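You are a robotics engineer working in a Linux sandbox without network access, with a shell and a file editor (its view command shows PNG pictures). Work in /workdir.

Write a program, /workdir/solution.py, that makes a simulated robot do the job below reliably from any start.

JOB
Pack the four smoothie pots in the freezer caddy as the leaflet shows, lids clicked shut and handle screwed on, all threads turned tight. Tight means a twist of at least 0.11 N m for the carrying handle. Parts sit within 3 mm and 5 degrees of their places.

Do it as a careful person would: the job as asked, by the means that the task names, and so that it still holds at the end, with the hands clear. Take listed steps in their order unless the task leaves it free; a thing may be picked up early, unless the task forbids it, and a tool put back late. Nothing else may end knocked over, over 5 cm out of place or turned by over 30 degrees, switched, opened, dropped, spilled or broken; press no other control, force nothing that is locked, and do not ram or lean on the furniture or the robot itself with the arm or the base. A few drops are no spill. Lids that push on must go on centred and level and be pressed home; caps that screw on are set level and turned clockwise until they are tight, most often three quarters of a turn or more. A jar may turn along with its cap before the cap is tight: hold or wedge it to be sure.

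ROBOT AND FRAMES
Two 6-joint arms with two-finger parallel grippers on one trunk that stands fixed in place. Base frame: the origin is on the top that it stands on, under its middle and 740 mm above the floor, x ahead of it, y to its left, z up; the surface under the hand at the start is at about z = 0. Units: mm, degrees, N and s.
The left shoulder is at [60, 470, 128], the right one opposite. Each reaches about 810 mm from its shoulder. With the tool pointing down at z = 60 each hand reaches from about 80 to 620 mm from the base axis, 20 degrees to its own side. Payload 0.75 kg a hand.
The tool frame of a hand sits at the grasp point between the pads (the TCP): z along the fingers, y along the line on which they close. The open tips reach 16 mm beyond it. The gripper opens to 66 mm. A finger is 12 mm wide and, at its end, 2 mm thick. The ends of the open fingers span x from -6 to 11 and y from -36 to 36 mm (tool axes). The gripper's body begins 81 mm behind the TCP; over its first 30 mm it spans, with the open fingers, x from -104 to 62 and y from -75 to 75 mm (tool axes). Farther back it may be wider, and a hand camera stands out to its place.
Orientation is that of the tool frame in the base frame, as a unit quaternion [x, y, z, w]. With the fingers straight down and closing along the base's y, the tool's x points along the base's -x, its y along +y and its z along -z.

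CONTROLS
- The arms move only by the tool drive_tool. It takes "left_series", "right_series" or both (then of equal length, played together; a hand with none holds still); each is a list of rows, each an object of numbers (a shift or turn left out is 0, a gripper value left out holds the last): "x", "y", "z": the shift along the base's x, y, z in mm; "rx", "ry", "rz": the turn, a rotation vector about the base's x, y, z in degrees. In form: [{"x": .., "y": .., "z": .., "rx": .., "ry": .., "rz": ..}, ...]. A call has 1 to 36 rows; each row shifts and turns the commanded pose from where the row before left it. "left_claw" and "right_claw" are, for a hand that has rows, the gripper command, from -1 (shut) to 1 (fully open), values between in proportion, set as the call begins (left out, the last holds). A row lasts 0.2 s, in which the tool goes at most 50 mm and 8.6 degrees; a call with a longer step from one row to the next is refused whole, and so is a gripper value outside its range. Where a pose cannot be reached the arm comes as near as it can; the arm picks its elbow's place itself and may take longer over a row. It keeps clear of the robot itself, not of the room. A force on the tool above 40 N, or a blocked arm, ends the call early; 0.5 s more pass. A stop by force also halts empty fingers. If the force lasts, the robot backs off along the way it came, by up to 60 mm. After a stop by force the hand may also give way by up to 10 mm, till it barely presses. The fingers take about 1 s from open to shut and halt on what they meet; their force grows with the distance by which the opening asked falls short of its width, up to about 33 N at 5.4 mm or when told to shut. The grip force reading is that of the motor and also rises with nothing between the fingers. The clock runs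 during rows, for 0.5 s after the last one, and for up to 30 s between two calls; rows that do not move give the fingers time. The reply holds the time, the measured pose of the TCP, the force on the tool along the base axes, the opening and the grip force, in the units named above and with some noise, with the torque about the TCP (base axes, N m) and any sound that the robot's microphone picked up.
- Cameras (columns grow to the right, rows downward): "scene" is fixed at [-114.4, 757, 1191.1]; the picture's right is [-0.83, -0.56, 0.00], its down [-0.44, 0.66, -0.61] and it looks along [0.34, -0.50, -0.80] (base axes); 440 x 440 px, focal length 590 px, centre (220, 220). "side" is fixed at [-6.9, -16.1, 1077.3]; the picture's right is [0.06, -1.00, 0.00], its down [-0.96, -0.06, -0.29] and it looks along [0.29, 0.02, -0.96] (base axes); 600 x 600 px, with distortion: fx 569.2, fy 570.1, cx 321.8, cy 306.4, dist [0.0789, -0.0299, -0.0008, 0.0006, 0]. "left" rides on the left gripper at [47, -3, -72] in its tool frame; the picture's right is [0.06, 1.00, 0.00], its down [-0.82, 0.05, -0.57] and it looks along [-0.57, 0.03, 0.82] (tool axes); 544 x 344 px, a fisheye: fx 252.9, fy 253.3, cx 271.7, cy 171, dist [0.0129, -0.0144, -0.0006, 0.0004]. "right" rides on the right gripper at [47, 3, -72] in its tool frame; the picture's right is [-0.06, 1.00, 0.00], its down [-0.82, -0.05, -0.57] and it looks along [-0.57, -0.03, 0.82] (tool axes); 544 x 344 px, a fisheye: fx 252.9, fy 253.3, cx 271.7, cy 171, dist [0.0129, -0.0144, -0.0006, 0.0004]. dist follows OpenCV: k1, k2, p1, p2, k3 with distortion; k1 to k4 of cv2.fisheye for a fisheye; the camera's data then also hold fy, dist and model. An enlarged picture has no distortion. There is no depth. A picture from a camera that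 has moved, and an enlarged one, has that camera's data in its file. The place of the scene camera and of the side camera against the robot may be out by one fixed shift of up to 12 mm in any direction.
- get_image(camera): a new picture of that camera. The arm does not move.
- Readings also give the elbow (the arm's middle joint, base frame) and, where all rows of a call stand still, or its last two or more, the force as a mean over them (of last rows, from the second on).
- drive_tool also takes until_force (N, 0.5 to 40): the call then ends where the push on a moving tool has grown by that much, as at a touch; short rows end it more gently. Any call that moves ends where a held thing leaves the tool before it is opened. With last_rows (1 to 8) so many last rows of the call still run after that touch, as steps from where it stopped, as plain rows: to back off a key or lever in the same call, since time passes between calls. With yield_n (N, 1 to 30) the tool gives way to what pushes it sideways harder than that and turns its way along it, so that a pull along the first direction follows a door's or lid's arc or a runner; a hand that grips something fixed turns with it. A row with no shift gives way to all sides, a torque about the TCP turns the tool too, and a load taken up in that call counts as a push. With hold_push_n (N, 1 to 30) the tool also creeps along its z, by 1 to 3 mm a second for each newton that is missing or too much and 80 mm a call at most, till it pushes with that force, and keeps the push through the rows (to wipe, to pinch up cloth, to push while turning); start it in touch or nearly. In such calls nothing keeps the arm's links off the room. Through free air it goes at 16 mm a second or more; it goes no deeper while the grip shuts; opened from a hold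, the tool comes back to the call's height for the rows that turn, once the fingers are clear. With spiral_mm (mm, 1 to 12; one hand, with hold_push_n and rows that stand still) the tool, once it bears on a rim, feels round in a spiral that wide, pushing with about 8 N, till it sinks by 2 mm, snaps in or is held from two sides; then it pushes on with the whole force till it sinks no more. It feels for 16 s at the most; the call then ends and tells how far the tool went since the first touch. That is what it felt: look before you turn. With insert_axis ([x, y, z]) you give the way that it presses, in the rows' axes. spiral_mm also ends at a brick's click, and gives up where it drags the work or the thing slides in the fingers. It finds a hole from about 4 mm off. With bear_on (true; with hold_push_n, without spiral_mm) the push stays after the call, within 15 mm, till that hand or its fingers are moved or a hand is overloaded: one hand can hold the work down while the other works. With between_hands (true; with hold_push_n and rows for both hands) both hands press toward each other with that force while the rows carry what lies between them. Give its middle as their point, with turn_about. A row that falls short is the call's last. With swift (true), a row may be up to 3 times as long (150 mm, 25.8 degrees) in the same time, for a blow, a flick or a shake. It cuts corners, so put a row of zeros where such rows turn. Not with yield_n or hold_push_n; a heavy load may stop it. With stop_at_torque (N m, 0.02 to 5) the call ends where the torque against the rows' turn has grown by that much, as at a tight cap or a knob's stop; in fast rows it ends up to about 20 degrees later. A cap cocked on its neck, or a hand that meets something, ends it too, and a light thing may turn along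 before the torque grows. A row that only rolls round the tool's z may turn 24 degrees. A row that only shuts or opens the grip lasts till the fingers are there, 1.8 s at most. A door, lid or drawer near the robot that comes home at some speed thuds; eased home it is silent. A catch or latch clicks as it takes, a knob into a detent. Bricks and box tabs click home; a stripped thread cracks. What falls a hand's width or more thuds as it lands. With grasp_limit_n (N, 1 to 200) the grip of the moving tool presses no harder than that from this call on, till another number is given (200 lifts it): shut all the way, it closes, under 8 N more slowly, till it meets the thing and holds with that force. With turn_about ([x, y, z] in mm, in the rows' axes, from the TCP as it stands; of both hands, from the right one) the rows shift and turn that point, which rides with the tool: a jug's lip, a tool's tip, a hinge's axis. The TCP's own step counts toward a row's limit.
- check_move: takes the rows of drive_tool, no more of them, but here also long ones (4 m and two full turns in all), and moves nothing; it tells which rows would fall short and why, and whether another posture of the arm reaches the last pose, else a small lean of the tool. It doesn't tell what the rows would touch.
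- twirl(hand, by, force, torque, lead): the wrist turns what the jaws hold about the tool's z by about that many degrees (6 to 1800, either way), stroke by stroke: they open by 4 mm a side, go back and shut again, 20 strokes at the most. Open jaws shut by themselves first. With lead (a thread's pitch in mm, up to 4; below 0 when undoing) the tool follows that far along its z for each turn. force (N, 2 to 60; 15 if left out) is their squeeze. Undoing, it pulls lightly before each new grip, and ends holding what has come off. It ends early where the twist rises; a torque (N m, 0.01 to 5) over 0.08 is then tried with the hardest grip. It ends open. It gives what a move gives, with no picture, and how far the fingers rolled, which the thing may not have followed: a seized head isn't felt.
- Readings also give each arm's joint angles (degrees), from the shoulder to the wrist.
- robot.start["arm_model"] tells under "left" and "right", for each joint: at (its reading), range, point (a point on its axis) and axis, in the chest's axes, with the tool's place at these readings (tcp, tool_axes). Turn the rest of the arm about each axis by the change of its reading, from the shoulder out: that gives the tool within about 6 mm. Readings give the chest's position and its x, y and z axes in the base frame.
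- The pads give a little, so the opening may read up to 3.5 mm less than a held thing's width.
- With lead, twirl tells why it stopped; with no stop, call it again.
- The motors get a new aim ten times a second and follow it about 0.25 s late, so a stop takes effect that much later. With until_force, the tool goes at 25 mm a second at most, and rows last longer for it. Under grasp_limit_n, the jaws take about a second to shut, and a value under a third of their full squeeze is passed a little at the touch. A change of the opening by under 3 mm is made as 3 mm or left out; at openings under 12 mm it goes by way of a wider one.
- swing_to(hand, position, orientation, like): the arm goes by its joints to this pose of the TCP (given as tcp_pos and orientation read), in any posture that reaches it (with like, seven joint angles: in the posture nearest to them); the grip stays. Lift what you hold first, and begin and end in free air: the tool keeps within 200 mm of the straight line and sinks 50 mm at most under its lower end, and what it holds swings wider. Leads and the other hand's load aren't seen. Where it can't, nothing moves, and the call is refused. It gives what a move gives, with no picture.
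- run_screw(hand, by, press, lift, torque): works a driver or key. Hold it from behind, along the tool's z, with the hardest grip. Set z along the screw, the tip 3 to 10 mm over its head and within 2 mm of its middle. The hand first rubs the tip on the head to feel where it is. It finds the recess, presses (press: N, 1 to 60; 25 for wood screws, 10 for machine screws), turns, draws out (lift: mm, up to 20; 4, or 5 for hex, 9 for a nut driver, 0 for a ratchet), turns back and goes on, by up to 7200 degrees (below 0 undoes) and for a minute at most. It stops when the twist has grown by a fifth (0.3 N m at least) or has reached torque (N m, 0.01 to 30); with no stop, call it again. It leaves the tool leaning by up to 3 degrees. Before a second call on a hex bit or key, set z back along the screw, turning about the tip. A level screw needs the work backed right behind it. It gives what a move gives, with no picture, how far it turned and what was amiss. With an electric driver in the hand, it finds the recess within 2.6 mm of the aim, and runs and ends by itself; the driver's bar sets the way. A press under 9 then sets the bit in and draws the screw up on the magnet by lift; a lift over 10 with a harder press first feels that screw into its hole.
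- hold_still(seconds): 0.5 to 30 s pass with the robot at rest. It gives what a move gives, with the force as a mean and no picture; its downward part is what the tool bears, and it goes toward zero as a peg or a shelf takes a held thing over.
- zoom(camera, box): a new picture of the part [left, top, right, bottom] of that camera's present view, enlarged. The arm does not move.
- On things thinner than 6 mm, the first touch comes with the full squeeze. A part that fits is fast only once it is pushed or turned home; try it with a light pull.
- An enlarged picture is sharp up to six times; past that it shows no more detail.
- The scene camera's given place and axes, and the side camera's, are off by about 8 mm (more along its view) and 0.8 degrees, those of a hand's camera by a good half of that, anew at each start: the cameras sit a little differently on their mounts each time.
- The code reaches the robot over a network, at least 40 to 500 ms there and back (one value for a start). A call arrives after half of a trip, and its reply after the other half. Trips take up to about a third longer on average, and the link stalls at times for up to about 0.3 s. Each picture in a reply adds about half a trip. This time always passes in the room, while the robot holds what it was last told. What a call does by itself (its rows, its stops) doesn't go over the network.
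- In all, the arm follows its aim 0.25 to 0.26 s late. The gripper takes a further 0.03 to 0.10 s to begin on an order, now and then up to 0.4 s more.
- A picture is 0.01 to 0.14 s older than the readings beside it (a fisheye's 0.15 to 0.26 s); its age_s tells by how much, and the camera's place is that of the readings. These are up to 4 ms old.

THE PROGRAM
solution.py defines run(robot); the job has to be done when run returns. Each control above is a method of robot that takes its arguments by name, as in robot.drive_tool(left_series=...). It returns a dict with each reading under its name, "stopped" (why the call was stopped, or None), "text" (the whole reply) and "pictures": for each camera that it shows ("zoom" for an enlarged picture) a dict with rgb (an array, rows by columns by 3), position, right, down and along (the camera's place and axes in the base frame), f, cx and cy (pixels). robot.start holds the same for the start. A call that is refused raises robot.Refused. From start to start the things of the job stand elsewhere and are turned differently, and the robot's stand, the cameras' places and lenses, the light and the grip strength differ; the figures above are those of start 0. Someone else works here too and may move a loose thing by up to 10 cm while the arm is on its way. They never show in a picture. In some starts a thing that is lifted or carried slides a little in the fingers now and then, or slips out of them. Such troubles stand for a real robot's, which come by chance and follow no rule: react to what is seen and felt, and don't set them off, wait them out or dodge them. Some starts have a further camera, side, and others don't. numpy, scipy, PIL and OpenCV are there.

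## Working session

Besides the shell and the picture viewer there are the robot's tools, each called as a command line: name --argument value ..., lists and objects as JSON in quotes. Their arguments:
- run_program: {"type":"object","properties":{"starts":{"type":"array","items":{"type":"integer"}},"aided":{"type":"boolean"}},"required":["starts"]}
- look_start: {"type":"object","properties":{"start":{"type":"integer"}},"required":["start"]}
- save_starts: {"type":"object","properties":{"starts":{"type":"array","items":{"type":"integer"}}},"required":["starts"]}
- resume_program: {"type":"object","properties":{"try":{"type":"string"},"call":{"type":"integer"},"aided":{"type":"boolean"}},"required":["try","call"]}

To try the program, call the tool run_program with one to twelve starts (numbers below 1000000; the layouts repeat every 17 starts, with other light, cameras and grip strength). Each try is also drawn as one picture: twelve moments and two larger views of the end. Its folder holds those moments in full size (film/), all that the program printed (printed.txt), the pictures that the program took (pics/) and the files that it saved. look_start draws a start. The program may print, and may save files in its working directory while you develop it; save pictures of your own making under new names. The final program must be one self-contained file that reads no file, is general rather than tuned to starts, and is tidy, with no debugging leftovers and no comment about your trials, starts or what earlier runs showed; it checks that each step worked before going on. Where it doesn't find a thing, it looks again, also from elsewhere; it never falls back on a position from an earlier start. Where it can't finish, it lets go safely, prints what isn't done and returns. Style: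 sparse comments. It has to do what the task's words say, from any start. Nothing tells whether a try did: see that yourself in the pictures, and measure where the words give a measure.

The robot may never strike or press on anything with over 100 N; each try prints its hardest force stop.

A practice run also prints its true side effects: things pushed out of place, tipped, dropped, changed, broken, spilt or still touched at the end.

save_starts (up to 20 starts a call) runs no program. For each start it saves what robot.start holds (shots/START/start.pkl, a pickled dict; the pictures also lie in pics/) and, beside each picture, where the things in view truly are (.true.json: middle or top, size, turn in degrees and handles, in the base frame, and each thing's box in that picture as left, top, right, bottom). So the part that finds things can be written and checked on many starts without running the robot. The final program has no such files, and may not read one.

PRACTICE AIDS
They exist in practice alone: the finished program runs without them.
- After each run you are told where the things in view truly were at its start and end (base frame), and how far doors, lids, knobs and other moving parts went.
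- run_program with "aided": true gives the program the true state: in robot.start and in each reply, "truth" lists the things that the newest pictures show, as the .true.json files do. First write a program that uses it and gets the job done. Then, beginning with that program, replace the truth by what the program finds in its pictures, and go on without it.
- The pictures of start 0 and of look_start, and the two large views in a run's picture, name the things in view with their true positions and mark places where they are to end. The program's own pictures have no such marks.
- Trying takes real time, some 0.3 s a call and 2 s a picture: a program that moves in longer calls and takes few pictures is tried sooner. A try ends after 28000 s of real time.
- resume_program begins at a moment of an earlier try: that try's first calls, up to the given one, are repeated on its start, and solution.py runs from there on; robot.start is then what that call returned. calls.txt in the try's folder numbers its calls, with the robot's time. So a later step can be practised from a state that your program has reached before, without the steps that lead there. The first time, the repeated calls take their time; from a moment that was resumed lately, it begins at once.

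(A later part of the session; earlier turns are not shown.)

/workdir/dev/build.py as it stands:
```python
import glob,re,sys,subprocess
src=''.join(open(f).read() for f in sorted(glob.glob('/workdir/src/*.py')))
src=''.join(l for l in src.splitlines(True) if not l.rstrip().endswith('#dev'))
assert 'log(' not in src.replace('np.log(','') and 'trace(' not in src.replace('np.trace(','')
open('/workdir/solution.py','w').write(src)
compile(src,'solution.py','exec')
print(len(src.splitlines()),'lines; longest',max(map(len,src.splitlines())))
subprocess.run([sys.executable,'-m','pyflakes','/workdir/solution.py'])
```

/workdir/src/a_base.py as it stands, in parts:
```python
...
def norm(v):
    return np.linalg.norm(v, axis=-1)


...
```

```bash
cd /workdir && python - <<'EOF'
s=open('src/a_base.py').read()
if not s.startswith('"""'):
    s='''"""Packs the freezer caddy: pots, frozen blocks, fruit, lids and handle, in the leaflet's order.

The arms are calibrated on the caddy. Every part is found and measured with the hand cameras, lined up
with its place by sight, and looked at again after it has been put there. Lengths are in mm, angles in degrees.
"""

'''+s
    open('src/a_base.py','w').write(s)
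b=open('dev/build.py').read()
b=b[:b.index('subprocess.run')]+'''
import ast,builtins,collections
tree=ast.parse(src); used=collections.Counter(); defined=set()
for n in ast.walk(tree):
    if isinstance(n,ast.Name):
        if isinstance(n.ctx,ast.Load): used[n.id]+=1
        else: defined.add(n.id)
    elif isinstance(n,ast.Attribute) and isinstance(n.ctx,ast.Load): used[n.attr]+=1
    elif isinstance(n,(ast.FunctionDef,ast.ClassDef)): defined.add(n.name)
    elif isinstance(n,ast.arg): defined.add(n.arg)
    elif isinstance(n,ast.alias): defined.add(n.asname or n.name)
    elif isinstance(n,ast.ExceptHandler) and n.name: defined.add(n.name)
names={n.id for n in ast.walk(tree) if isinstance(n,ast.Name) and isinstance(n.ctx,ast.Load)}
print('undefined',names-defined-set(dir(builtins)))
print('unused',{d for d in defined if not used[d]})
print('unused attrs',{n.attr for n in ast.walk(tree) if isinstance(n,ast.Attribute) and not used[n.attr]})
for f in ast.walk(tree):
    if isinstance(f,ast.FunctionDef):
        L={n.id for n in ast.walk(f) if isinstance(n,ast.Name) and isinstance(n.ctx,ast.Load)}
        S={n.id for n in ast.walk(f) if isinstance(n,ast.Name) and not isinstance(n.ctx,ast.Load)}|{a.arg for a in f.args.args}
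        if S-L-{'_','self'}: print(f.name,S-L-{'_','self'})
'''
open('dev/build.py','w').write(b)
EOF
python dev/build.py
```

```text
2232 lines; longest 120
undefined set()
unused {'_', 'run'}
unused attrs set()
screw_handle {'share'}
```

run_program --starts '[68,83,84]'

```text
start 68: the program ran to its end; ended at 1851 s after 1036 calls; force stops 0; side effects: none; picture: runs/046_start68/film.png
truly, at the start (base frame, mm): freezer caddy middle [251.0, 6.0, 24.0], turned -170.0 degrees; freezer pot middle [467.0, 333.0, 39.0], turned 172.0 degrees; frozen spinach block middle [237.0, -195.0, 19.0], turned -163.0 degrees; banana chunk middle [346.0, -229.0, 20.0], turned -16.0 degrees; freezer pot middle [440.0, 180.0, 39.0], turned -90.0 degrees; frozen carrot block middle [298.0, -317.0, 19.0], turned 88.0 degrees; mango cube middle [133.0, -161.0, 11.0], turned 3.0 degrees; freezer pot middle [350.0, 270.0, 39.0], turned -90.0 degrees; frozen raspberry block middle [467.0, -186.0, 19.0], turned -164.0 degrees; hulled strawberry middle [420.0, -296.0, 22.0], turned 130.0 degrees; freezer pot middle [350.0, 197.0, 39.0], turned 68.0 degrees; frozen blueberry block middle [437.0, -370.0, 16.0], turned -41.0 degrees; kiwi chunk middle [369.0, -340.0, 17.0], turned -179.0 degrees; pot lid middle [342.0, 385.0, 14.0], turned 6.0 degrees; pot lid middle [209.0, 365.0, 13.0], turned 175.0 degrees; pot lid middle [199.0, 265.0, 11.0], turned 100.0 degrees
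truly, at the end (base frame, mm): freezer caddy middle [251.0, 6.0, 24.0], turned -170.0 degrees; freezer pot middle [200.0, 43.0, 45.0], turned 154.0 degrees; frozen spinach block middle [301.0, -30.0, 29.0], turned -159.0 degrees; banana chunk middle [302.0, -31.0, 52.0], turned 3.0 degrees; freezer pot middle [216.0, -44.0, 45.0], turned -62.0 degrees; frozen carrot block middle [215.0, -45.0, 29.0], turned -153.0 degrees; mango cube middle [215.0, -45.0, 51.0], turned 9.0 degrees; freezer pot middle [288.0, 57.0, 45.0], turned -108.0 degrees; frozen raspberry block middle [287.0, 57.0, 29.0], turned -113.0 degrees; hulled strawberry middle [287.0, 59.0, 54.0], turned 174.0 degrees; freezer pot middle [302.0, -30.0, 45.0], turned 66.0 degrees; frozen blueberry block middle [201.0, 42.0, 29.0], turned -125.0 degrees; kiwi chunk middle [202.0, 42.0, 49.0], turned -128.0 degrees; pot lid middle [200.0, 43.0, 75.0], turned -6.0 degrees; pot lid middle [288.0, 57.0, 75.0], turned 152.0 degrees; pot lid middle [216.0, -44.0, 75.0], turned 135.0 degrees
The caddy is packed.

start 83: the program ran to its end; ended at 1680 s after 984 calls; force stops 0; side effects: none; picture: runs/046_start83/film.png
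truly, at the start (base frame, mm): freezer caddy middle [296.0, 1.0, 24.0], turned -88.0 degrees; freezer pot middle [449.0, 276.0, 36.0], turned -130.0 degrees; frozen spinach block middle [300.0, -240.0, 19.0], turned -90.0 degrees; banana chunk middle [201.0, -345.0, 20.0], turned 28.0 degrees; freezer pot middle [378.0, 167.0, 39.0], turned -151.0 degrees; frozen carrot block middle [403.0, -153.0, 19.0], turned 44.0 degrees; mango cube middle [165.0, -169.0, 15.0], turned -149.0 degrees; freezer pot middle [329.0, 280.0, 39.0], turned -117.0 degrees; frozen raspberry block middle [172.0, -222.0, 17.0], turned 40.0 degrees; hulled strawberry middle [399.0, -262.0, 22.0], turned -16.0 degrees; freezer pot middle [300.0, 180.0, 39.0], turned -90.0 degrees; frozen blueberry block middle [364.0, -366.0, 17.0], turned -172.0 degrees; kiwi chunk middle [282.0, -177.0, 17.0], turned 109.0 degrees; pot lid middle [221.0, 408.0, 14.0], turned 125.0 degrees; pot lid middle [1.0, 325.0, 6.0], turned 124.0 degrees; pot lid middle [102.0, 253.0, 6.0], turned -165.0 degrees
truly, at the end (base frame, mm): freezer caddy middle [296.0, 1.0, 24.0], turned -88.0 degrees; freezer pot middle [253.0, -44.0, 45.0], turned -34.0 degrees; frozen spinach block middle [338.0, 48.0, 29.0], turned -73.0 degrees; banana chunk middle [337.0, 47.0, 52.0], turned 49.0 degrees; freezer pot middle [338.0, 48.0, 45.0], turned -163.0 degrees; frozen carrot block middle [342.0, -41.0, 29.0], turned 18.0 degrees; mango cube middle [343.0, -40.0, 51.0], turned -177.0 degrees; freezer pot middle [250.0, 44.0, 45.0], turned -147.0 degrees; frozen raspberry block middle [250.0, 45.0, 29.0], turned -142.0 degrees; hulled strawberry middle [250.0, 45.0, 54.0], turned 24.0 degrees; freezer pot middle [342.0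, -40.0, 45.0], turned -101.0 degrees; frozen blueberry block middle [253.0, -43.0, 29.0], turned -90.0 degrees; kiwi chunk middle [253.0, -43.0, 49.0], turned 124.0 degrees; pot lid middle [250.0, 44.0, 75.0], turned 105.0 degrees; pot lid middle [253.0, -44.0, 75.0], turned -33.0 degrees; pot lid middle [342.0, -40.0, 75.0], turned -87.0 degrees
The caddy is packed.

start 84: the program ran to its end; ended at 1775 s after 1023 calls; force stops 0; side effects: none; picture: runs/046_start84/film.png
truly, at the start (base frame, mm): freezer caddy middle [344.0, 53.0, 24.0], turned -86.0 degrees; freezer pot middle [498.0, 315.0, 37.0], turned -167.0 degrees; frozen spinach block middle [253.0, -253.0, 19.0], turned -21.0 degrees; banana chunk middle [300.0, -322.0, 16.0], turned -108.0 degrees; freezer pot middle [440.0, 230.0, 39.0], turned -90.0 degrees; frozen carrot block middle [365.0, -111.0, 19.0], turned -165.0 degrees; mango cube middle [275.0, -115.0, 19.0], turned -90.0 degrees; freezer pot middle [350.0, 320.0, 39.0], turned -90.0 degrees; frozen raspberry block middle [376.0, -179.0, 19.0], turned -139.0 degrees; hulled strawberry middle [325.0, -261.0, 22.0], turned 145.0 degrees; freezer pot middle [350.0, 230.0, 39.0], turned -90.0 degrees; frozen blueberry block middle [390.0, -319.0, 17.0], turned -179.0 degrees; kiwi chunk middle [433.0, -186.0, 17.0], turned -179.0 degrees; pot lid middle [361.0, 435.0, 14.0], turned -27.0 degrees; pot lid middle [236.0, 446.0, 13.0], turned 114.0 degrees; pot lid middle [241.0, 319.0, 14.0], turned -78.0 degrees
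truly, at the end (base frame, mm): freezer caddy middle [344.0, 53.0, 24.0], turned -86.0 degrees; freezer pot middle [302.0, 7.0, 45.0], turned -53.0 degrees; frozen spinach block middle [385.0, 100.0, 29.0], turned 132.0 degrees; banana chunk middle [386.0, 101.0, 52.0], turned -111.0 degrees; freezer pot middle [391.0, 13.0, 45.0], turned -111.0 degrees; frozen carrot block middle [391.0, 13.0, 29.0], turned -178.0 degrees; mango cube middle [392.0, 13.0, 51.0], turned -86.0 degrees; freezer pot middle [297.0, 95.0, 45.0], turned -100.0 degrees; frozen raspberry block middle [297.0, 95.0, 29.0], turned -115.0 degrees; hulled strawberry middle [297.0, 95.0, 54.0], turned 13.0 degrees; freezer pot middle [386.0, 101.0, 45.0], turned -100.0 degrees; frozen blueberry block middle [303.0, 7.0, 29.0], turned 107.0 degrees; kiwi chunk middle [301.0, 7.0, 49.0], turned -133.0 degrees; pot lid middle [297.0, 95.0, 75.0], turned -59.0 degrees; pot lid middle [302.0, 7.0, 75.0], turned -5.0 degrees; pot lid middle [391.0, 13.0, 75.0], turned -91.0 degrees
The caddy is packed.
```

```bash
cd /workdir && ls runs | tail -4 && wc -l solution.py && cp solution.py dev/final_046.py && cat runs/046_start*/printed.txt
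```

```text
045_start106
046_start68
046_start83
046_start84
2232 solution.py
The caddy is packed.
The caddy is packed.
The caddy is packed.
```

View /workdir/runs/046_start68/film.png

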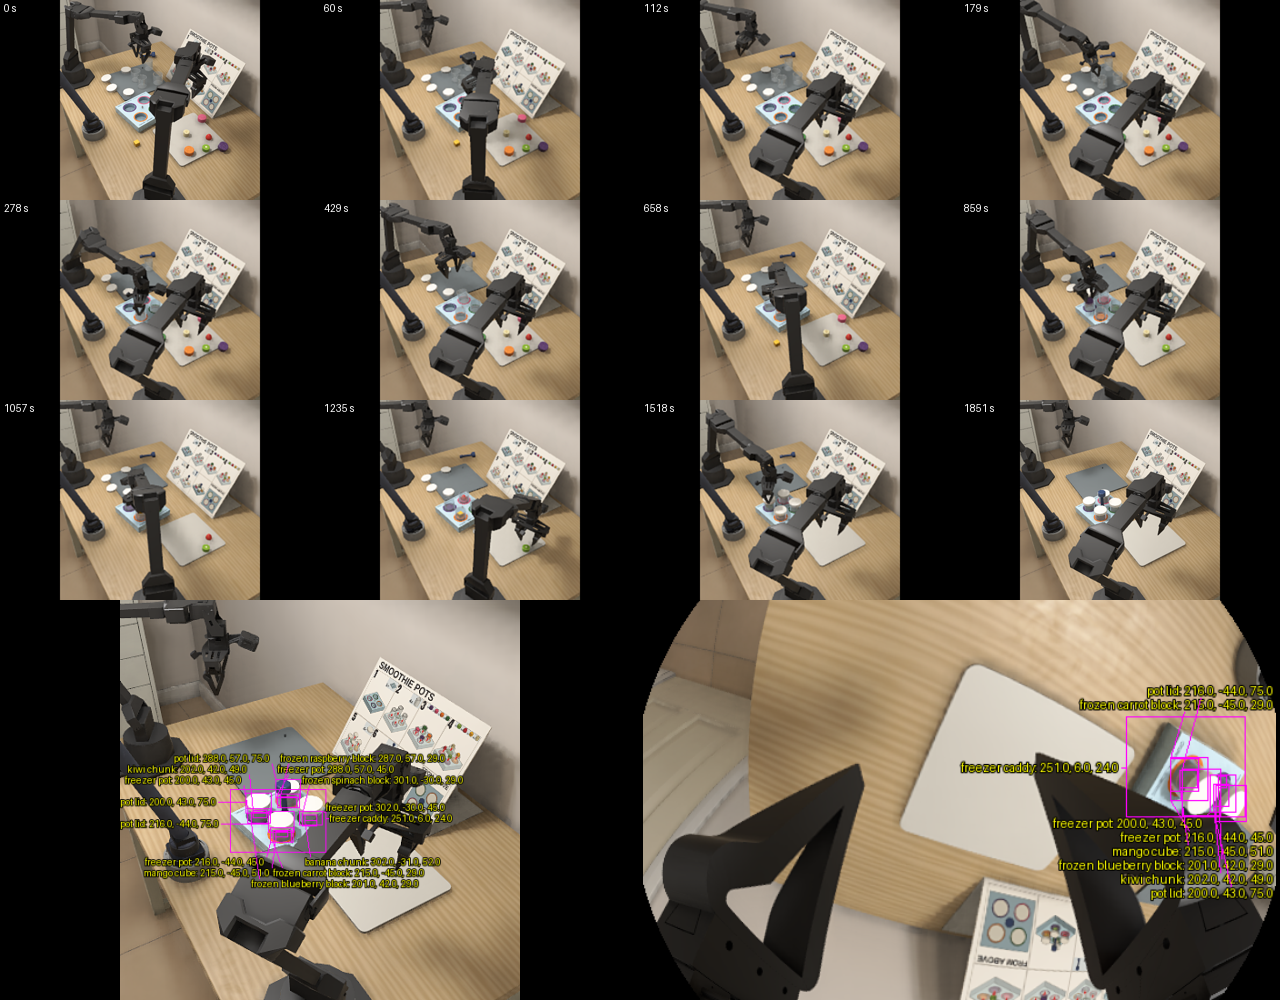

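run_program --starts '[120,121,122,123,124,125,126,127,128,129,130,131]'

```text
start 120: the program ran to its end; ended at 1785 s after 1070 calls; force stops 0; side effects: none; picture: runs/047_start120/film.png
truly, at the start (base frame, mm): freezer caddy middle [358.0, -32.0, 24.0], turned -88.0 degrees; freezer pot middle [460.0, 249.0, 39.0], turned 92.0 degrees; frozen spinach block middle [342.0, -249.0, 19.0], turned -4.0 degrees; banana chunk middle [237.0, -264.0, 20.0], turned -149.0 degrees; freezer pot middle [417.0, 172.0, 39.0], turned -93.0 degrees; frozen carrot block middle [408.0, -186.0, 19.0], turned -58.0 degrees; mango cube middle [245.0, -214.0, 19.0], turned -138.0 degrees; freezer pot middle [263.0, 214.0, 39.0], turned 47.0 degrees; frozen raspberry block middle [267.0, -329.0, 19.0], turned 127.0 degrees; hulled strawberry middle [350.0, -365.0, 22.0], turned -90.0 degrees; freezer pot middle [350.0, 130.0, 39.0], turned -90.0 degrees; frozen blueberry block middle [428.0, -291.0, 19.0], turned -76.0 degrees; kiwi chunk middle [304.0, -393.0, 17.0], turned -105.0 degrees; pot lid middle [350.0, 310.0, 14.0], turned -90.0 degrees; pot lid middle [208.0, 376.0, 10.0], turned 52.0 degrees; pot lid middle [140.0, 188.0, 6.0], turned -111.0 degrees
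truly, at the end (base frame, mm): freezer caddy middle [359.0, -32.0, 24.0], turned -88.0 degrees; freezer pot middle [315.0, -78.0, 45.0], turned 57.0 degrees; frozen spinach block middle [401.0, 14.0, 29.0], turned 13.0 degrees; banana chunk middle [400.0, 15.0, 52.0], turned -145.0 degrees; freezer pot middle [403.0, -74.0, 45.0], turned -175.0 degrees; frozen carrot block middle [404.0, -74.0, 29.0], turned -47.0 degrees; mango cube middle [402.0, -73.0, 51.0], turned -88.0 degrees; freezer pot middle [313.0, 12.0, 45.0], turned 8.0 degrees; frozen raspberry block middle [314.0, 12.0, 29.0], turned 155.0 degrees; hulled strawberry middle [314.0, 12.0, 54.0], turned -45.0 degrees; freezer pot middle [401.0, 14.0, 45.0], turned -133.0 degrees; frozen blueberry block middle [315.0, -78.0, 29.0], turned -44.0 degrees; kiwi chunk middle [314.0, -78.0, 49.0], turned -64.0 degrees; pot lid middle [313.0, 12.0, 75.0], turned -102.0 degrees; pot lid middle [315.0, -78.0, 75.0], turned -134.0 degrees; pot lid middle [403.0, -74.0, 75.0], turned 68.0 degrees
The caddy is packed.

start 121: the program ran to its end; ended at 1713 s after 994 calls; force stops 0; side effects: none; picture: runs/047_start121/film.png
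truly, at the start (base frame, mm): freezer caddy middle [322.0, 50.0, 24.0], turned 5.0 degrees; freezer pot middle [480.0, 345.0, 39.0], turned -22.0 degrees; frozen spinach block middle [426.0, -192.0, 19.0], turned 58.0 degrees; banana chunk middle [327.0, -281.0, 20.0], turned -23.0 degrees; freezer pot middle [275.0, 330.0, 39.0], turned 111.0 degrees; frozen carrot block middle [479.0, -96.0, 17.0], turned -60.0 degrees; mango cube middle [275.0, -115.0, 19.0], turned -90.0 degrees; freezer pot middle [350.0, 320.0, 39.0], turned -90.0 degrees; frozen raspberry block middle [449.0, -258.0, 19.0], turned 100.0 degrees; hulled strawberry middle [374.0, -284.0, 22.0], turned -9.0 degrees; freezer pot middle [350.0, 230.0, 39.0], turned -90.0 degrees; frozen blueberry block middle [241.0, -269.0, 19.0], turned 83.0 degrees; kiwi chunk middle [349.0, -204.0, 17.0], turned -91.0 degrees; pot lid middle [384.0, 403.0, 14.0], turned -109.0 degrees; pot lid middle [231.0, 487.0, 6.0], turned -66.0 degrees; pot lid middle [74.0, 309.0, 6.0], turned -51.0 degrees
truly, at the end (base frame, mm): freezer caddy middle [322.0, 50.0, 24.0], turned 5.0 degrees; freezer pot middle [370.0, 11.0, 45.0], turned -23.0 degrees; frozen spinach block middle [274.0, 90.0, 29.0], turned 49.0 degrees; banana chunk middle [273.0, 91.0, 52.0], turned 11.0 degrees; freezer pot middle [282.0, 2.0, 45.0], turned 45.0 degrees; frozen carrot block middle [361.0, 98.0, 29.0], turned 45.0 degrees; mango cube middle [361.0, 99.0, 51.0], turned -85.0 degrees; freezer pot middle [361.0, 98.0, 45.0], turned -93.0 degrees; frozen raspberry block middle [283.0, 2.0, 29.0], turned 136.0 degrees; hulled strawberry middle [282.0, 1.0, 54.0], turned 28.0 degrees; freezer pot middle [274.0, 90.0, 45.0], turned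 -91.0 degrees; frozen blueberry block middle [369.0, 11.0, 29.0], turned 90.0 degrees; kiwi chunk middle [369.0, 11.0, 49.0], turned -31.0 degrees; pot lid middle [361.0, 98.0, 75.0], turned -150.0 degrees; pot lid middle [370.0, 11.0, 75.0], turned -53.0 degrees; pot lid middle [282.0, 2.0, 75.0], turned -111.0 degrees
The caddy is packed.

start 122: the program ran to its end; ended at 1821 s after 964 calls; force stops 0; side effects: none; picture: runs/047_start122/film.png
truly, at the start (base frame, mm): freezer caddy middle [348.0, 46.0, 24.0], turned -90.0 degrees; freezer pot middle [481.0, 326.0, 39.0], turned -93.0 degrees; frozen spinach block middle [423.0, -117.0, 19.0], turned 66.0 degrees; banana chunk middle [337.0, -297.0, 20.0], turned -171.0 degrees; freezer pot middle [440.0, 230.0, 39.0], turned -90.0 degrees; frozen carrot block middle [263.0, -315.0, 18.0], turned -126.0 degrees; mango cube middle [119.0, -86.0, 11.0], turned 70.0 degrees; freezer pot middle [350.0, 320.0, 39.0], turned -90.0 degrees; frozen raspberry block middle [275.0, -190.0, 19.0], turned -90.0 degrees; hulled strawberry middle [218.0, -185.0, 17.0], turned 169.0 degrees; freezer pot middle [350.0, 230.0, 39.0], turned -90.0 degrees; frozen blueberry block middle [417.0, -303.0, 19.0], turned 86.0 degrees; kiwi chunk middle [336.0, -118.0, 17.0], turned 172.0 degrees; pot lid middle [350.0, 410.0, 14.0], turned -90.0 degrees; pot lid middle [240.0, 441.0, 14.0], turned 153.0 degrees; pot lid middle [260.0, 320.0, 14.0], turned -90.0 degrees
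truly, at the end (base frame, mm): freezer caddy middle [348.0, 46.0, 24.0], turned -90.0 degrees; freezer pot middle [304.0, 2.0, 45.0], turned -176.0 degrees; frozen spinach block middle [390.0, 90.0, 29.0], turned -22.0 degrees; banana chunk middle [391.0, 91.0, 52.0], turned 15.0 degrees; freezer pot middle [392.0, 2.0, 45.0], turned -111.0 degrees; frozen carrot block middle [392.0, 2.0, 29.0], turned -21.0 degrees; mango cube middle [392.0, 0.0, 51.0], turned 90.0 degrees; freezer pot middle [303.0, 90.0, 45.0], turned -99.0 degrees; frozen raspberry block middle [302.0, 91.0, 29.0], turned -35.0 degrees; hulled strawberry middle [301.0, 90.0, 54.0], turned -60.0 degrees; freezer pot middle [391.0, 91.0, 45.0], turned -99.0 degrees; frozen blueberry block middle [304.0, 4.0, 29.0], turned 126.0 degrees; kiwi chunk middle [305.0, 4.0, 49.0], turned -179.0 degrees; pot lid middle [303.0, 90.0, 75.0], turned -118.0 degrees; pot lid middle [304.0, 2.0, 75.0], turned 121.0 degrees; pot lid middle [392.0, 2.0, 75.0], turned -108.0 degrees
The caddy is packed.

start 123: the program ran to its end; ended at 1694 s after 979 calls; force stops 0; side effects: none; picture: runs/047_start123/film.png
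truly, at the start (base frame, mm): freezer caddy middle [348.0, 15.0, 24.0], turned -4.0 degrees; freezer pot middle [411.0, 297.0, 39.0], turned 166.0 degrees; frozen spinach block middle [234.0, -350.0, 19.0], turned 39.0 degrees; banana chunk middle [353.0, -224.0, 20.0], turned 101.0 degrees; freezer pot middle [390.0, 180.0, 39.0], turned -90.0 degrees; frozen carrot block middle [427.0, -261.0, 17.0], turned 173.0 degrees; mango cube middle [170.0, -166.0, 16.0], turned -144.0 degrees; freezer pot middle [316.0, 252.0, 39.0], turned 5.0 degrees; frozen raspberry block middle [170.0, -243.0, 16.0], turned 98.0 degrees; hulled strawberry middle [350.0, -274.0, 22.0], turned 66.0 degrees; freezer pot middle [300.0, 180.0, 39.0], turned -90.0 degrees; frozen blueberry block middle [409.0, -368.0, 17.0], turned -78.0 degrees; kiwi chunk middle [277.0, -183.0, 17.0], turned 156.0 degrees; pot lid middle [300.0, 360.0, 14.0], turned -90.0 degrees; pot lid middle [18.0, 254.0, 6.0], turned 15.0 degrees; pot lid middle [210.0, 270.0, 14.0], turned -90.0 degrees
truly, at the end (base frame, mm): freezer caddy middle [348.0, 15.0, 24.0], turned -4.0 degrees; freezer pot middle [389.0, -33.0, 45.0], turned 96.0 degrees; frozen spinach block middle [308.0, 62.0, 29.0], turned 10.0 degrees; banana chunk middle [308.0, 61.0, 52.0], turned 85.0 degrees; freezer pot middle [395.0, 56.0, 45.0], turned -40.0 degrees; frozen carrot block middle [394.0, 56.0, 29.0], turned 111.0 degrees; mango cube middle [394.0, 56.0, 51.0], turned -94.0 degrees; freezer pot middle [300.0, -25.0, 45.0], turned -18.0 degrees; frozen raspberry block middle [301.0, -25.0, 29.0], turned 60.0 degrees; hulled strawberry middle [301.0, -25.0, 54.0], turned 98.0 degrees; freezer pot middle [308.0, 62.0,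 45.0], turned -19.0 degrees; frozen blueberry block middle [389.0, -34.0, 29.0], turned -8.0 degrees; kiwi chunk middle [389.0, -33.0, 49.0], turned 151.0 degrees; pot lid middle [300.0, -25.0, 75.0], turned -30.0 degrees; pot lid middle [389.0, -33.0, 75.0], turned 114.0 degrees; pot lid middle [308.0, 62.0, 75.0], turned -97.0 degrees
The caddy is packed.

start 124: the program ran to its end; ended at 1517 s after 866 calls; force stops 0; side effects: none; picture: runs/047_start124/film.png
truly, at the start (base frame, mm): freezer caddy middle [209.0, 8.0, 24.0], turned 178.0 degrees; freezer pot middle [391.0, 246.0, 39.0], turned 144.0 degrees; frozen spinach block middle [382.0, -140.0, 19.0], turned 99.0 degrees; banana chunk middle [313.0, -233.0, 20.0], turned -77.0 degrees; freezer pot middle [374.0, 162.0, 39.0], turned 1.0 degrees; frozen carrot block middle [303.0, -312.0, 19.0], turned -63.0 degrees; mango cube middle [225.0, -165.0, 19.0], turned -90.0 degrees; freezer pot middle [221.0, 383.0, 39.0], turned -179.0 degrees; frozen raspberry block middle [298.0, -170.0, 19.0], turned -32.0 degrees; hulled strawberry middle [243.0, -311.0, 22.0], turned -17.0 degrees; freezer pot middle [300.0, 180.0, 39.0], turned -90.0 degrees; frozen blueberry block middle [401.0, -341.0, 19.0], turned 5.0 degrees; kiwi chunk middle [169.0, -251.0, 14.0], turned 92.0 degrees; pot lid middle [319.0, 368.0, 14.0], turned -118.0 degrees; pot lid middle [55.0, 305.0, 6.0], turned -12.0 degrees; pot lid middle [210.0, 270.0, 14.0], turned -90.0 degrees
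truly, at the end (base frame, mm): freezer caddy middle [209.0, 7.0, 24.0], turned 178.0 degrees; freezer pot middle [255.0, 50.0, 45.0], turned 115.0 degrees; frozen spinach block middle [252.0, -38.0, 29.0], turned 99.0 degrees; banana chunk middle [252.0, -39.0, 52.0], turned -52.0 degrees; freezer pot middle [164.0, -34.0, 45.0], turned 25.0 degrees; frozen carrot block middle [164.0, -34.0, 29.0], turned -21.0 degrees; mango cube middle [163.0, -35.0, 51.0], turned -94.0 degrees; freezer pot middle [167.0, 53.0, 45.0], turned 73.0 degrees; frozen raspberry block middle [255.0, 48.0, 29.0], turned -34.0 degrees; hulled strawberry middle [255.0, 47.0, 54.0], turned 12.0 degrees; freezer pot middle [252.0, -38.0, 45.0], turned -109.0 degrees; frozen blueberry block middle [167.0, 53.0, 29.0], turned 62.0 degrees; kiwi chunk middle [167.0, 54.0, 49.0], turned 69.0 degrees; pot lid middle [255.0, 50.0, 75.0], turned 178.0 degrees; pot lid middle [167.0, 53.0, 75.0], turned -16.0 degrees; pot lid middle [164.0, -34.0, 75.0], turned -176.0 degrees
The caddy is packed.

start 125: the program ran to its end; ended at 1715 s after 956 calls; force stops 0; side effects: none; picture: runs/047_start125/film.png
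truly, at the start (base frame, mm): freezer caddy middle [354.0, -44.0, 24.0], turned -84.0 degrees; freezer pot middle [473.0, 164.0, 39.0], turned -91.0 degrees; frozen spinach block middle [224.0, -384.0, 17.0], turned -98.0 degrees; banana chunk middle [498.0, -345.0, 14.0], turned -91.0 degrees; freezer pot middle [264.0, 215.0, 39.0], turned 143.0 degrees; frozen carrot block middle [404.0, -386.0, 19.0], turned 50.0 degrees; mango cube middle [200.0, -221.0, 11.0], turned -136.0 degrees; freezer pot middle [350.0, 220.0, 39.0], turned -90.0 degrees; frozen raspberry block middle [274.0, -264.0, 19.0], turned -44.0 degrees; hulled strawberry middle [297.0, -354.0, 22.0], turned -23.0 degrees; freezer pot middle [374.0, 116.0, 39.0], turned 51.0 degrees; frozen blueberry block middle [477.0, -417.0, 16.0], turned 68.0 degrees; kiwi chunk middle [371.0, -301.0, 17.0], turned 21.0 degrees; pot lid middle [350.0, 310.0, 14.0], turned -90.0 degrees; pot lid middle [253.0, 398.0, 6.0], turned -144.0 degrees; pot lid middle [134.0, 179.0, 6.0], turned 79.0 degrees
truly, at the end (base frame, mm): freezer caddy middle [353.0, -44.0, 24.0], turned -84.0 degrees; freezer pot middle [401.0, -84.0, 45.0], turned -132.0 degrees; frozen spinach block middle [392.0, 4.0, 29.0], turned -39.0 degrees; banana chunk middle [393.0, 5.0, 52.0], turned 152.0 degrees; freezer pot middle [305.0, -4.0, 45.0], turned 152.0 degrees; frozen carrot block middle [401.0, -83.0, 29.0], turned 84.0 degrees; mango cube middle [401.0, -83.0, 51.0], turned -174.0 degrees; freezer pot middle [314.0, -93.0, 45.0], turned -116.0 degrees; frozen raspberry block middle [304.0, -4.0, 29.0], turned -25.0 degrees; hulled strawberry middle [306.0, -4.0, 54.0], turned 16.0 degrees; freezer pot middle [392.0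, 4.0, 45.0], turned 46.0 degrees; frozen blueberry block middle [314.0, -94.0, 29.0], turned 139.0 degrees; kiwi chunk middle [314.0, -93.0, 49.0], turned 48.0 degrees; pot lid middle [305.0, -4.0, 75.0], turned -163.0 degrees; pot lid middle [314.0, -93.0, 75.0], turned 11.0 degrees; pot lid middle [401.0, -84.0, 75.0], turned 42.0 degrees
The caddy is packed.

start 126: the program ran to its end; ended at 1832 s after 1011 calls; force stops 0; side effects: none; picture: runs/047_start126/film.png
truly, at the start (base frame, mm): freezer caddy middle [374.0, -49.0, 24.0], turned -96.0 degrees; freezer pot middle [482.0, 266.0, 39.0], turned 76.0 degrees; frozen spinach block middle [276.0, -387.0, 19.0], turned -91.0 degrees; banana chunk middle [483.0, -399.0, 16.0], turned 131.0 degrees; freezer pot middle [421.0, 147.0, 39.0], turned 100.0 degrees; frozen carrot block middle [478.0, -228.0, 17.0], turned -82.0 degrees; mango cube middle [237.0, -214.0, 19.0], turned -150.0 degrees; freezer pot middle [350.0, 220.0, 39.0], turned -90.0 degrees; frozen raspberry block middle [482.0, -301.0, 16.0], turned 91.0 degrees; hulled strawberry middle [410.0, -324.0, 22.0], turned 51.0 degrees; freezer pot middle [350.0, 130.0, 39.0], turned -90.0 degrees; frozen blueberry block middle [344.0, -289.0, 19.0], turned -168.0 degrees; kiwi chunk middle [395.0, -201.0, 17.0], turned -15.0 degrees; pot lid middle [372.0, 299.0, 14.0], turned 171.0 degrees; pot lid middle [202.0, 330.0, 12.0], turned 85.0 degrees; pot lid middle [202.0, 239.0, 12.0], turned 121.0 degrees
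truly, at the end (base frame, mm): freezer caddy middle [373.0, -49.0, 24.0], turned -96.0 degrees; freezer pot middle [325.0, -89.0, 45.0], turned 97.0 degrees; frozen spinach block middle [421.0, -11.0, 29.0], turned -59.0 degrees; freezer pot middle [421.0, -10.0, 45.0], turned 50.0 degrees; frozen carrot block middle [412.0, -100.0, 29.0], turned 147.0 degrees; mango cube middle [414.0, -100.0, 51.0], turned -94.0 degrees; freezer pot middle [334.0, 0.0, 45.0], turned -90.0 degrees; frozen raspberry block middle [333.0, -1.0, 29.0], turned 169.0 degrees; hulled strawberry middle [333.0, -1.0, 54.0], turned 91.0 degrees; freezer pot middle [412.0, -98.0, 45.0], turned -87.0 degrees; frozen blueberry block middle [325.0, -90.0, 29.0], turned -146.0 degrees; kiwi chunk middle [325.0, -91.0, 49.0], turned -20.0 degrees; pot lid middle [334.0, 0.0, 75.0], turned 80.0 degrees; pot lid middle [325.0, -89.0, 75.0], turned -119.0 degrees; pot lid middle [412.0, -98.0, 75.0], turned -82.0 degrees; pot lid middle [421.0, -10.0, 75.0], turned -83.0 degrees
The caddy is packed.

start 127: the program ran to its end; ended at 2120 s after 1241 calls; force stops 1, the hardest at 40 N; side effects: none; picture: runs/047_start127/film.png
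truly, at the start (base frame, mm): freezer caddy middle [378.0, 62.0, 24.0], turned -90.0 degrees; freezer pot middle [467.0, 343.0, 39.0], turned -29.0 degrees; frozen spinach block middle [459.0, -239.0, 19.0], turned 23.0 degrees; banana chunk middle [458.0, -127.0, 20.0], turned 69.0 degrees; freezer pot middle [461.0, 242.0, 39.0], turned -36.0 degrees; frozen carrot block middle [242.0, -285.0, 19.0], turned -39.0 degrees; mango cube middle [275.0, -115.0, 19.0], turned -90.0 degrees; freezer pot middle [327.0, 327.0, 39.0], turned 114.0 degrees; frozen raspberry block middle [343.0, -318.0, 17.0], turned 46.0 degrees; hulled strawberry middle [377.0, -242.0, 22.0], turned 99.0 degrees; freezer pot middle [366.0, 235.0, 39.0], turned 24.0 degrees; frozen blueberry block middle [270.0, -180.0, 19.0], turned -164.0 degrees; kiwi chunk middle [403.0, -99.0, 17.0], turned 63.0 degrees; pot lid middle [350.0, 410.0, 14.0], turned -90.0 degrees; pot lid middle [217.0, 489.0, 6.0], turned -98.0 degrees; pot lid middle [229.0, 361.0, 14.0], turned -141.0 degrees
truly, at the end (base frame, mm): freezer caddy middle [378.0, 63.0, 24.0], turned -90.0 degrees; freezer pot middle [335.0, 18.0, 45.0], turned -151.0 degrees; frozen spinach block middle [423.0, 107.0, 29.0], turned -70.0 degrees; banana chunk middle [423.0, 106.0, 52.0], turned 27.0 degrees; freezer pot middle [422.0, 19.0, 45.0], turned -77.0 degrees; frozen carrot block middle [422.0, 20.0, 29.0], turned -29.0 degrees; mango cube middle [423.0, 19.0, 51.0], turned -179.0 degrees; freezer pot middle [334.0, 107.0, 45.0], turned 108.0 degrees; frozen raspberry block middle [333.0, 107.0, 29.0], turned -3.0 degrees; hulled strawberry middle [333.0, 108.0, 54.0], turned -173.0 degrees; freezer pot middle [423.0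, 107.0, 45.0], turned 15.0 degrees; frozen blueberry block middle [335.0, 18.0, 29.0], turned -158.0 degrees; kiwi chunk middle [335.0, 19.0, 49.0], turned 74.0 degrees; pot lid middle [334.0, 107.0, 75.0], turned -132.0 degrees; pot lid middle [335.0, 18.0, 75.0], turned 56.0 degrees; pot lid middle [422.0, 19.0, 75.0], turned 0.0 degrees
The caddy is packed.

start 128: the program ran to its end; ended at 1502 s after 819 calls; force stops 0; side effects: none; picture: runs/047_start128/film.png
truly, at the start (base frame, mm): freezer caddy middle [208.0, 11.0, 24.0], turned -179.0 degrees; freezer pot middle [434.0, 281.0, 39.0], turned -136.0 degrees; frozen spinach block middle [230.0, -299.0, 19.0], turned -15.0 degrees; banana chunk middle [385.0, -224.0, 20.0], turned -121.0 degrees; freezer pot middle [390.0, 180.0, 39.0], turned -90.0 degrees; frozen carrot block middle [398.0, -110.0, 16.0], turned -13.0 degrees; mango cube middle [155.0, -175.0, 11.0], turned -49.0 degrees; freezer pot middle [300.0, 270.0, 39.0], turned -90.0 degrees; frozen raspberry block middle [290.0, -231.0, 19.0], turned 109.0 degrees; hulled strawberry middle [318.0, -399.0, 10.0], turned -159.0 degrees; freezer pot middle [300.0, 180.0, 39.0], turned -90.0 degrees; frozen blueberry block middle [300.0, -139.0, 19.0], turned -140.0 degrees; kiwi chunk middle [211.0, -199.0, 17.0], turned -76.0 degrees; pot lid middle [325.0, 379.0, 14.0], turned -4.0 degrees; pot lid middle [47.0, 318.0, 6.0], turned 146.0 degrees; pot lid middle [210.0, 270.0, 14.0], turned -90.0 degrees
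truly, at the end (base frame, mm): freezer caddy middle [208.0, 11.0, 24.0], turned -179.0 degrees; freezer pot middle [164.0, 55.0, 45.0], turned 55.0 degrees; frozen spinach block middle [252.0, -31.0, 29.0], turned 6.0 degrees; banana chunk middle [252.0, -31.0, 52.0], turned -110.0 degrees; freezer pot middle [165.0, -33.0, 45.0], turned -21.0 degrees; frozen carrot block middle [164.0, -33.0, 29.0], turned -26.0 degrees; mango cube middle [164.0, -33.0, 51.0], turned -89.0 degrees; freezer pot middle [251.0, 56.0, 45.0], turned -115.0 degrees; frozen raspberry block middle [251.0, 56.0, 29.0], turned 134.0 degrees; hulled strawberry middle [252.0, 57.0, 54.0], turned 140.0 degrees; freezer pot middle [252.0, -32.0, 45.0], turned -108.0 degrees; frozen blueberry block middle [164.0, 55.0, 29.0], turned -116.0 degrees; kiwi chunk middle [164.0, 57.0, 49.0], turned -56.0 degrees; pot lid middle [251.0, 56.0, 75.0], turned -49.0 degrees; pot lid middle [164.0, 55.0, 75.0], turned 144.0 degrees; pot lid middle [165.0, -33.0, 75.0], turned 145.0 degrees
The caddy is packed.

start 129: the program ran to its end; ended at 1580 s after 907 calls; force stops 0; side effects: none; picture: runs/047_start129/film.png
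truly, at the start (base frame, mm): freezer caddy middle [359.0, 60.0, 24.0], turned -96.0 degrees; freezer pot middle [440.0, 320.0, 39.0], turned -90.0 degrees; frozen spinach block middle [251.0, -127.0, 19.0], turned 31.0 degrees; banana chunk middle [237.0, -291.0, 20.0], turned -106.0 degrees; freezer pot middle [440.0, 230.0, 39.0], turned -90.0 degrees; frozen carrot block middle [358.0, -219.0, 19.0], turned -116.0 degrees; mango cube middle [144.0, -123.0, 11.0], turned -21.0 degrees; freezer pot middle [350.0, 320.0, 39.0], turned -90.0 degrees; frozen raspberry block middle [217.0, -229.0, 16.0], turned 69.0 degrees; hulled strawberry middle [338.0, -308.0, 22.0], turned 53.0 degrees; freezer pot middle [350.0, 230.0, 39.0], turned -90.0 degrees; frozen blueberry block middle [421.0, -226.0, 19.0], turned 3.0 degrees; kiwi chunk middle [318.0, -119.0, 17.0], turned 52.0 degrees; pot lid middle [350.0, 410.0, 14.0], turned -90.0 degrees; pot lid middle [227.0, 498.0, 6.0], turned 137.0 degrees; pot lid middle [202.0, 316.0, 12.0], turned -163.0 degrees
truly, at the end (base frame, mm): freezer caddy middle [359.0, 59.0, 24.0], turned -96.0 degrees; freezer pot middle [311.0, 21.0, 45.0], turned 151.0 degrees; frozen spinach block middle [407.0, 99.0, 29.0], turned 37.0 degrees; banana chunk middle [406.0, 100.0, 52.0], turned 127.0 degrees; freezer pot middle [407.0, 99.0, 45.0], turned -3.0 degrees; frozen carrot block middle [398.0, 11.0, 29.0], turned -101.0 degrees; mango cube middle [399.0, 12.0, 51.0], turned -5.0 degrees; freezer pot middle [319.0, 108.0, 45.0], turned -97.0 degrees; frozen raspberry block middle [319.0, 108.0, 29.0], turned 85.0 degrees; hulled strawberry middle [319.0, 109.0, 54.0], turned 31.0 degrees; freezer pot middle [399.0,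 12.0, 45.0], turned -83.0 degrees; frozen blueberry block middle [311.0, 19.0, 29.0], turned 32.0 degrees; kiwi chunk middle [311.0, 20.0, 49.0], turned 61.0 degrees; pot lid middle [319.0, 108.0, 75.0], turned -134.0 degrees; pot lid middle [311.0, 21.0, 75.0], turned 26.0 degrees; pot lid middle [399.0, 12.0, 75.0], turned -50.0 degrees
The caddy is packed.

start 130: the program ran to its end; ended at 2247 s after 877 calls; force stops 0; side effects: none; picture: runs/047_start130/film.png
truly, at the start (base frame, mm): freezer caddy middle [372.0, -41.0, 24.0], turned -95.0 degrees; freezer pot middle [424.0, 225.0, 39.0], turned 117.0 degrees; frozen spinach block middle [290.0, -241.0, 19.0], turned 136.0 degrees; banana chunk middle [431.0, -272.0, 20.0], turned 6.0 degrees; freezer pot middle [413.0, 136.0, 39.0], turned -90.0 degrees; frozen carrot block middle [469.0, -200.0, 19.0], turned 96.0 degrees; mango cube middle [191.0, -218.0, 11.0], turned -92.0 degrees; freezer pot middle [350.0, 220.0, 39.0], turned -90.0 degrees; frozen raspberry block middle [241.0, -326.0, 19.0], turned 109.0 degrees; hulled strawberry middle [324.0, -370.0, 22.0], turned 169.0 degrees; freezer pot middle [323.0, 121.0, 39.0], turned 9.0 degrees; frozen blueberry block middle [481.0, -344.0, 16.0], turned 8.0 degrees; kiwi chunk middle [351.0, -238.0, 17.0], turned -9.0 degrees; pot lid middle [350.0, 310.0, 14.0], turned -90.0 degrees; pot lid middle [249.0, 344.0, 14.0], turned -10.0 degrees; pot lid middle [128.0, 268.0, 6.0], turned 75.0 degrees
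truly, at the end (base frame, mm): freezer caddy middle [372.0, -41.0, 24.0], turned -95.0 degrees; freezer pot middle [409.0, 84.0, 35.0], turned 155.0 degrees; frozen spinach block middle [290.0, -241.0, 19.0], turned 136.0 degrees; banana chunk middle [431.0, -272.0, 20.0], turned 6.0 degrees; freezer pot middle [420.0, -1.0, 45.0], turned -80.0 degrees; frozen carrot block middle [469.0, -200.0, 19.0], turned 96.0 degrees; mango cube middle [191.0, -218.0, 11.0], turned -92.0 degrees; freezer pot middle [333.0, 6.0, 45.0], turned -169.0 degrees; frozen raspberry block middle [241.0, -326.0, 19.0], turned 109.0 degrees; hulled strawberry middle [324.0, -370.0, 22.0], turned 169.0 degrees; freezer pot middle [412.0, -88.0, 45.0], turned -9.0 degrees; frozen blueberry block middle [481.0, -344.0, 16.0], turned 8.0 degrees; kiwi chunk middle [351.0, -238.0, 17.0], turned -9.0 degrees; pot lid middle [350.0, 310.0, 14.0], turned -90.0 degrees; pot lid middle [249.0, 344.0, 14.0], turned -10.0 degrees; pot lid middle [128.0, 268.0, 6.0], turned 75.0 degrees
Stopped because the pot was not found. Not done: pot in the purple well; spinach block in its pot; carrot block in its pot; raspberry block in its pot; blueberry block in its pot; banana in its pot; mango in its pot; strawberry in its pot; kiwi in its pot; lid on the green pot; that lid clicked shut; lid on the orange pot; that lid clicked shut; lid on the pink pot; that lid clicked shut; lid on the purple pot; that lid clicked shut; handle on the stud; handle turned tight.

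start 131: the program ran to its end; ended at 1648 s after 956 calls; force stops 0; side effects: none; picture: runs/047_start131/film.png
truly, at the start (base frame, mm): freezer caddy middle [368.0, 58.0, 24.0], turned -89.0 degrees; freezer pot middle [473.0, 313.0, 39.0], turned -77.0 degrees; frozen spinach block middle [350.0, -190.0, 19.0], turned -90.0 degrees; banana chunk middle [257.0, -216.0, 20.0], turned 32.0 degrees; freezer pot middle [449.0, 204.0, 39.0], turned -120.0 degrees; frozen carrot block middle [433.0, -186.0, 19.0], turned 169.0 degrees; mango cube middle [178.0, -117.0, 11.0], turned 175.0 degrees; freezer pot middle [350.0, 320.0, 39.0], turned -90.0 degrees; frozen raspberry block middle [380.0, -317.0, 17.0], turned 160.0 degrees; hulled strawberry middle [306.0, -305.0, 22.0], turned -1.0 degrees; freezer pot middle [350.0, 230.0, 39.0], turned -90.0 degrees; frozen blueberry block middle [479.0, -265.0, 16.0], turned 88.0 degrees; kiwi chunk middle [350.0, -115.0, 17.0], turned -90.0 degrees; pot lid middle [332.0, 404.0, 14.0], turned 35.0 degrees; pot lid middle [113.0, 259.0, 6.0], turned -90.0 degrees; pot lid middle [197.0, 351.0, 11.0], turned -89.0 degrees
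truly, at the end (base frame, mm): freezer caddy middle [368.0, 58.0, 24.0], turned -89.0 degrees; freezer pot middle [324.0, 13.0, 45.0], turned -157.0 degrees; frozen spinach block middle [410.0, 102.0, 29.0], turned 146.0 degrees; banana chunk middle [410.0, 103.0, 52.0], turned -122.0 degrees; freezer pot middle [411.0, 103.0, 45.0], turned -92.0 degrees; frozen carrot block middle [413.0, 15.0, 29.0], turned -175.0 degrees; mango cube middle [412.0, 16.0, 51.0], turned -177.0 degrees; freezer pot middle [323.0, 102.0, 45.0], turned -97.0 degrees; frozen raspberry block middle [322.0, 102.0, 29.0], turned 92.0 degrees; hulled strawberry middle [322.0, 103.0, 54.0], turned -129.0 degrees; freezer pot middle [412.0, 15.0, 45.0], turned -82.0 degrees; frozen blueberry block middle [325.0, 13.0, 29.0], turned 18.0 degrees; kiwi chunk middle [325.0, 13.0, 49.0], turned -79.0 degrees; pot lid middle [324.0, 13.0, 75.0], turned 8.0 degrees; pot lid middle [412.0, 15.0, 75.0], turned -65.0 degrees; pot lid middle [323.0, 102.0, 75.0], turned -85.0 degrees
The caddy is packed.
```

```bash
cd /workdir && ls runs/047_start130 && ls runs/047_start130/pics | wc -l && ls runs/047_start130/pics | sed -n '150,175p' | tr '\n' ' ' && ls runs/047_start126 && cat > dev/ends.py <<'EOF'
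import numpy as np
def report(n,cad,yaw,things):
    c,s=np.cos(np.radians(yaw)),np.sin(np.radians(yaw)); R=np.array([[c,-s],[s,c]]); out=[]
    for w,at in dict(green=(-44,44),orange=(44,44),pink=(-44,-44),purple=(44,-44)).items():
        p=cad+R@at; T=[np.array(t,float) for t in things if np.linalg.norm(t-p)<15]
        out.append('%s well %.1f pairs %.1f'%(w,max(np.linalg.norm(t-p) for t in T),max(np.linalg.norm(a-b) for a in T for b in T)))
    print(n,' | '.join(out))
if __name__=='__main__':
    report(122,(348,46),-90,[(304,2),(390,90),(391,91),(392,2),(392,2),(392,0),(303,90),(302,91),(301,90),(391,91),(304,4),(305,4)])
    report(124,(209,7),178,[(255,50),(252,-38),(252,-39),(164,-34),(164,-34),(163,-35),(167,53),(255,48),(255,47),(252,-38),(167,53),(167,54)])
    report(126,(373,-49),-96,[(325,-89),(421,-11),(421,-10),(412,-100),(414,-100),(334,0),(333,-1),(333,-1),(412,-98),(325,-90),(325,-91)])
EOF
python dev/ends.py
```

```text
calls.txt
film
film.png
pics
printed.txt
solution.py
722
234_zoom.png 238_zoom.json 238_zoom.png 247_zoom.json 247_zoom.png 250_zoom.json 250_zoom.png 252_zoom.json 252_zoom.png 254_zoom.json 254_zoom.png 263_zoom.json 263_zoom.png 271_zoom.json 271_zoom.png 274_zoom.json 274_zoom.png 277_zoom.json 277_zoom.png 279_zoom.json 279_zoom.png 282_right.json 282_right.png 284_right.json 284_right.png 286_right.json calls.txt
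film
film.png
pics
printed.txt
solution.py
122 green well 2.0 pairs 1.4 | orange well 2.0 pairs 2.0 | pink well 3.0 pairs 2.0 | purple well 2.2 pairs 2.2
124 green well 0.8 pairs 1.0 | orange well 1.5 pairs 1.4 | pink well 2.5 pairs 3.0 | purple well 1.6 pairs 1.0
126 green well 1.2 pairs 1.0 | orange well 3.2 pairs 2.8 | pink well 0.9 pairs 1.4 | purple well 2.9 pairs 2.0
```

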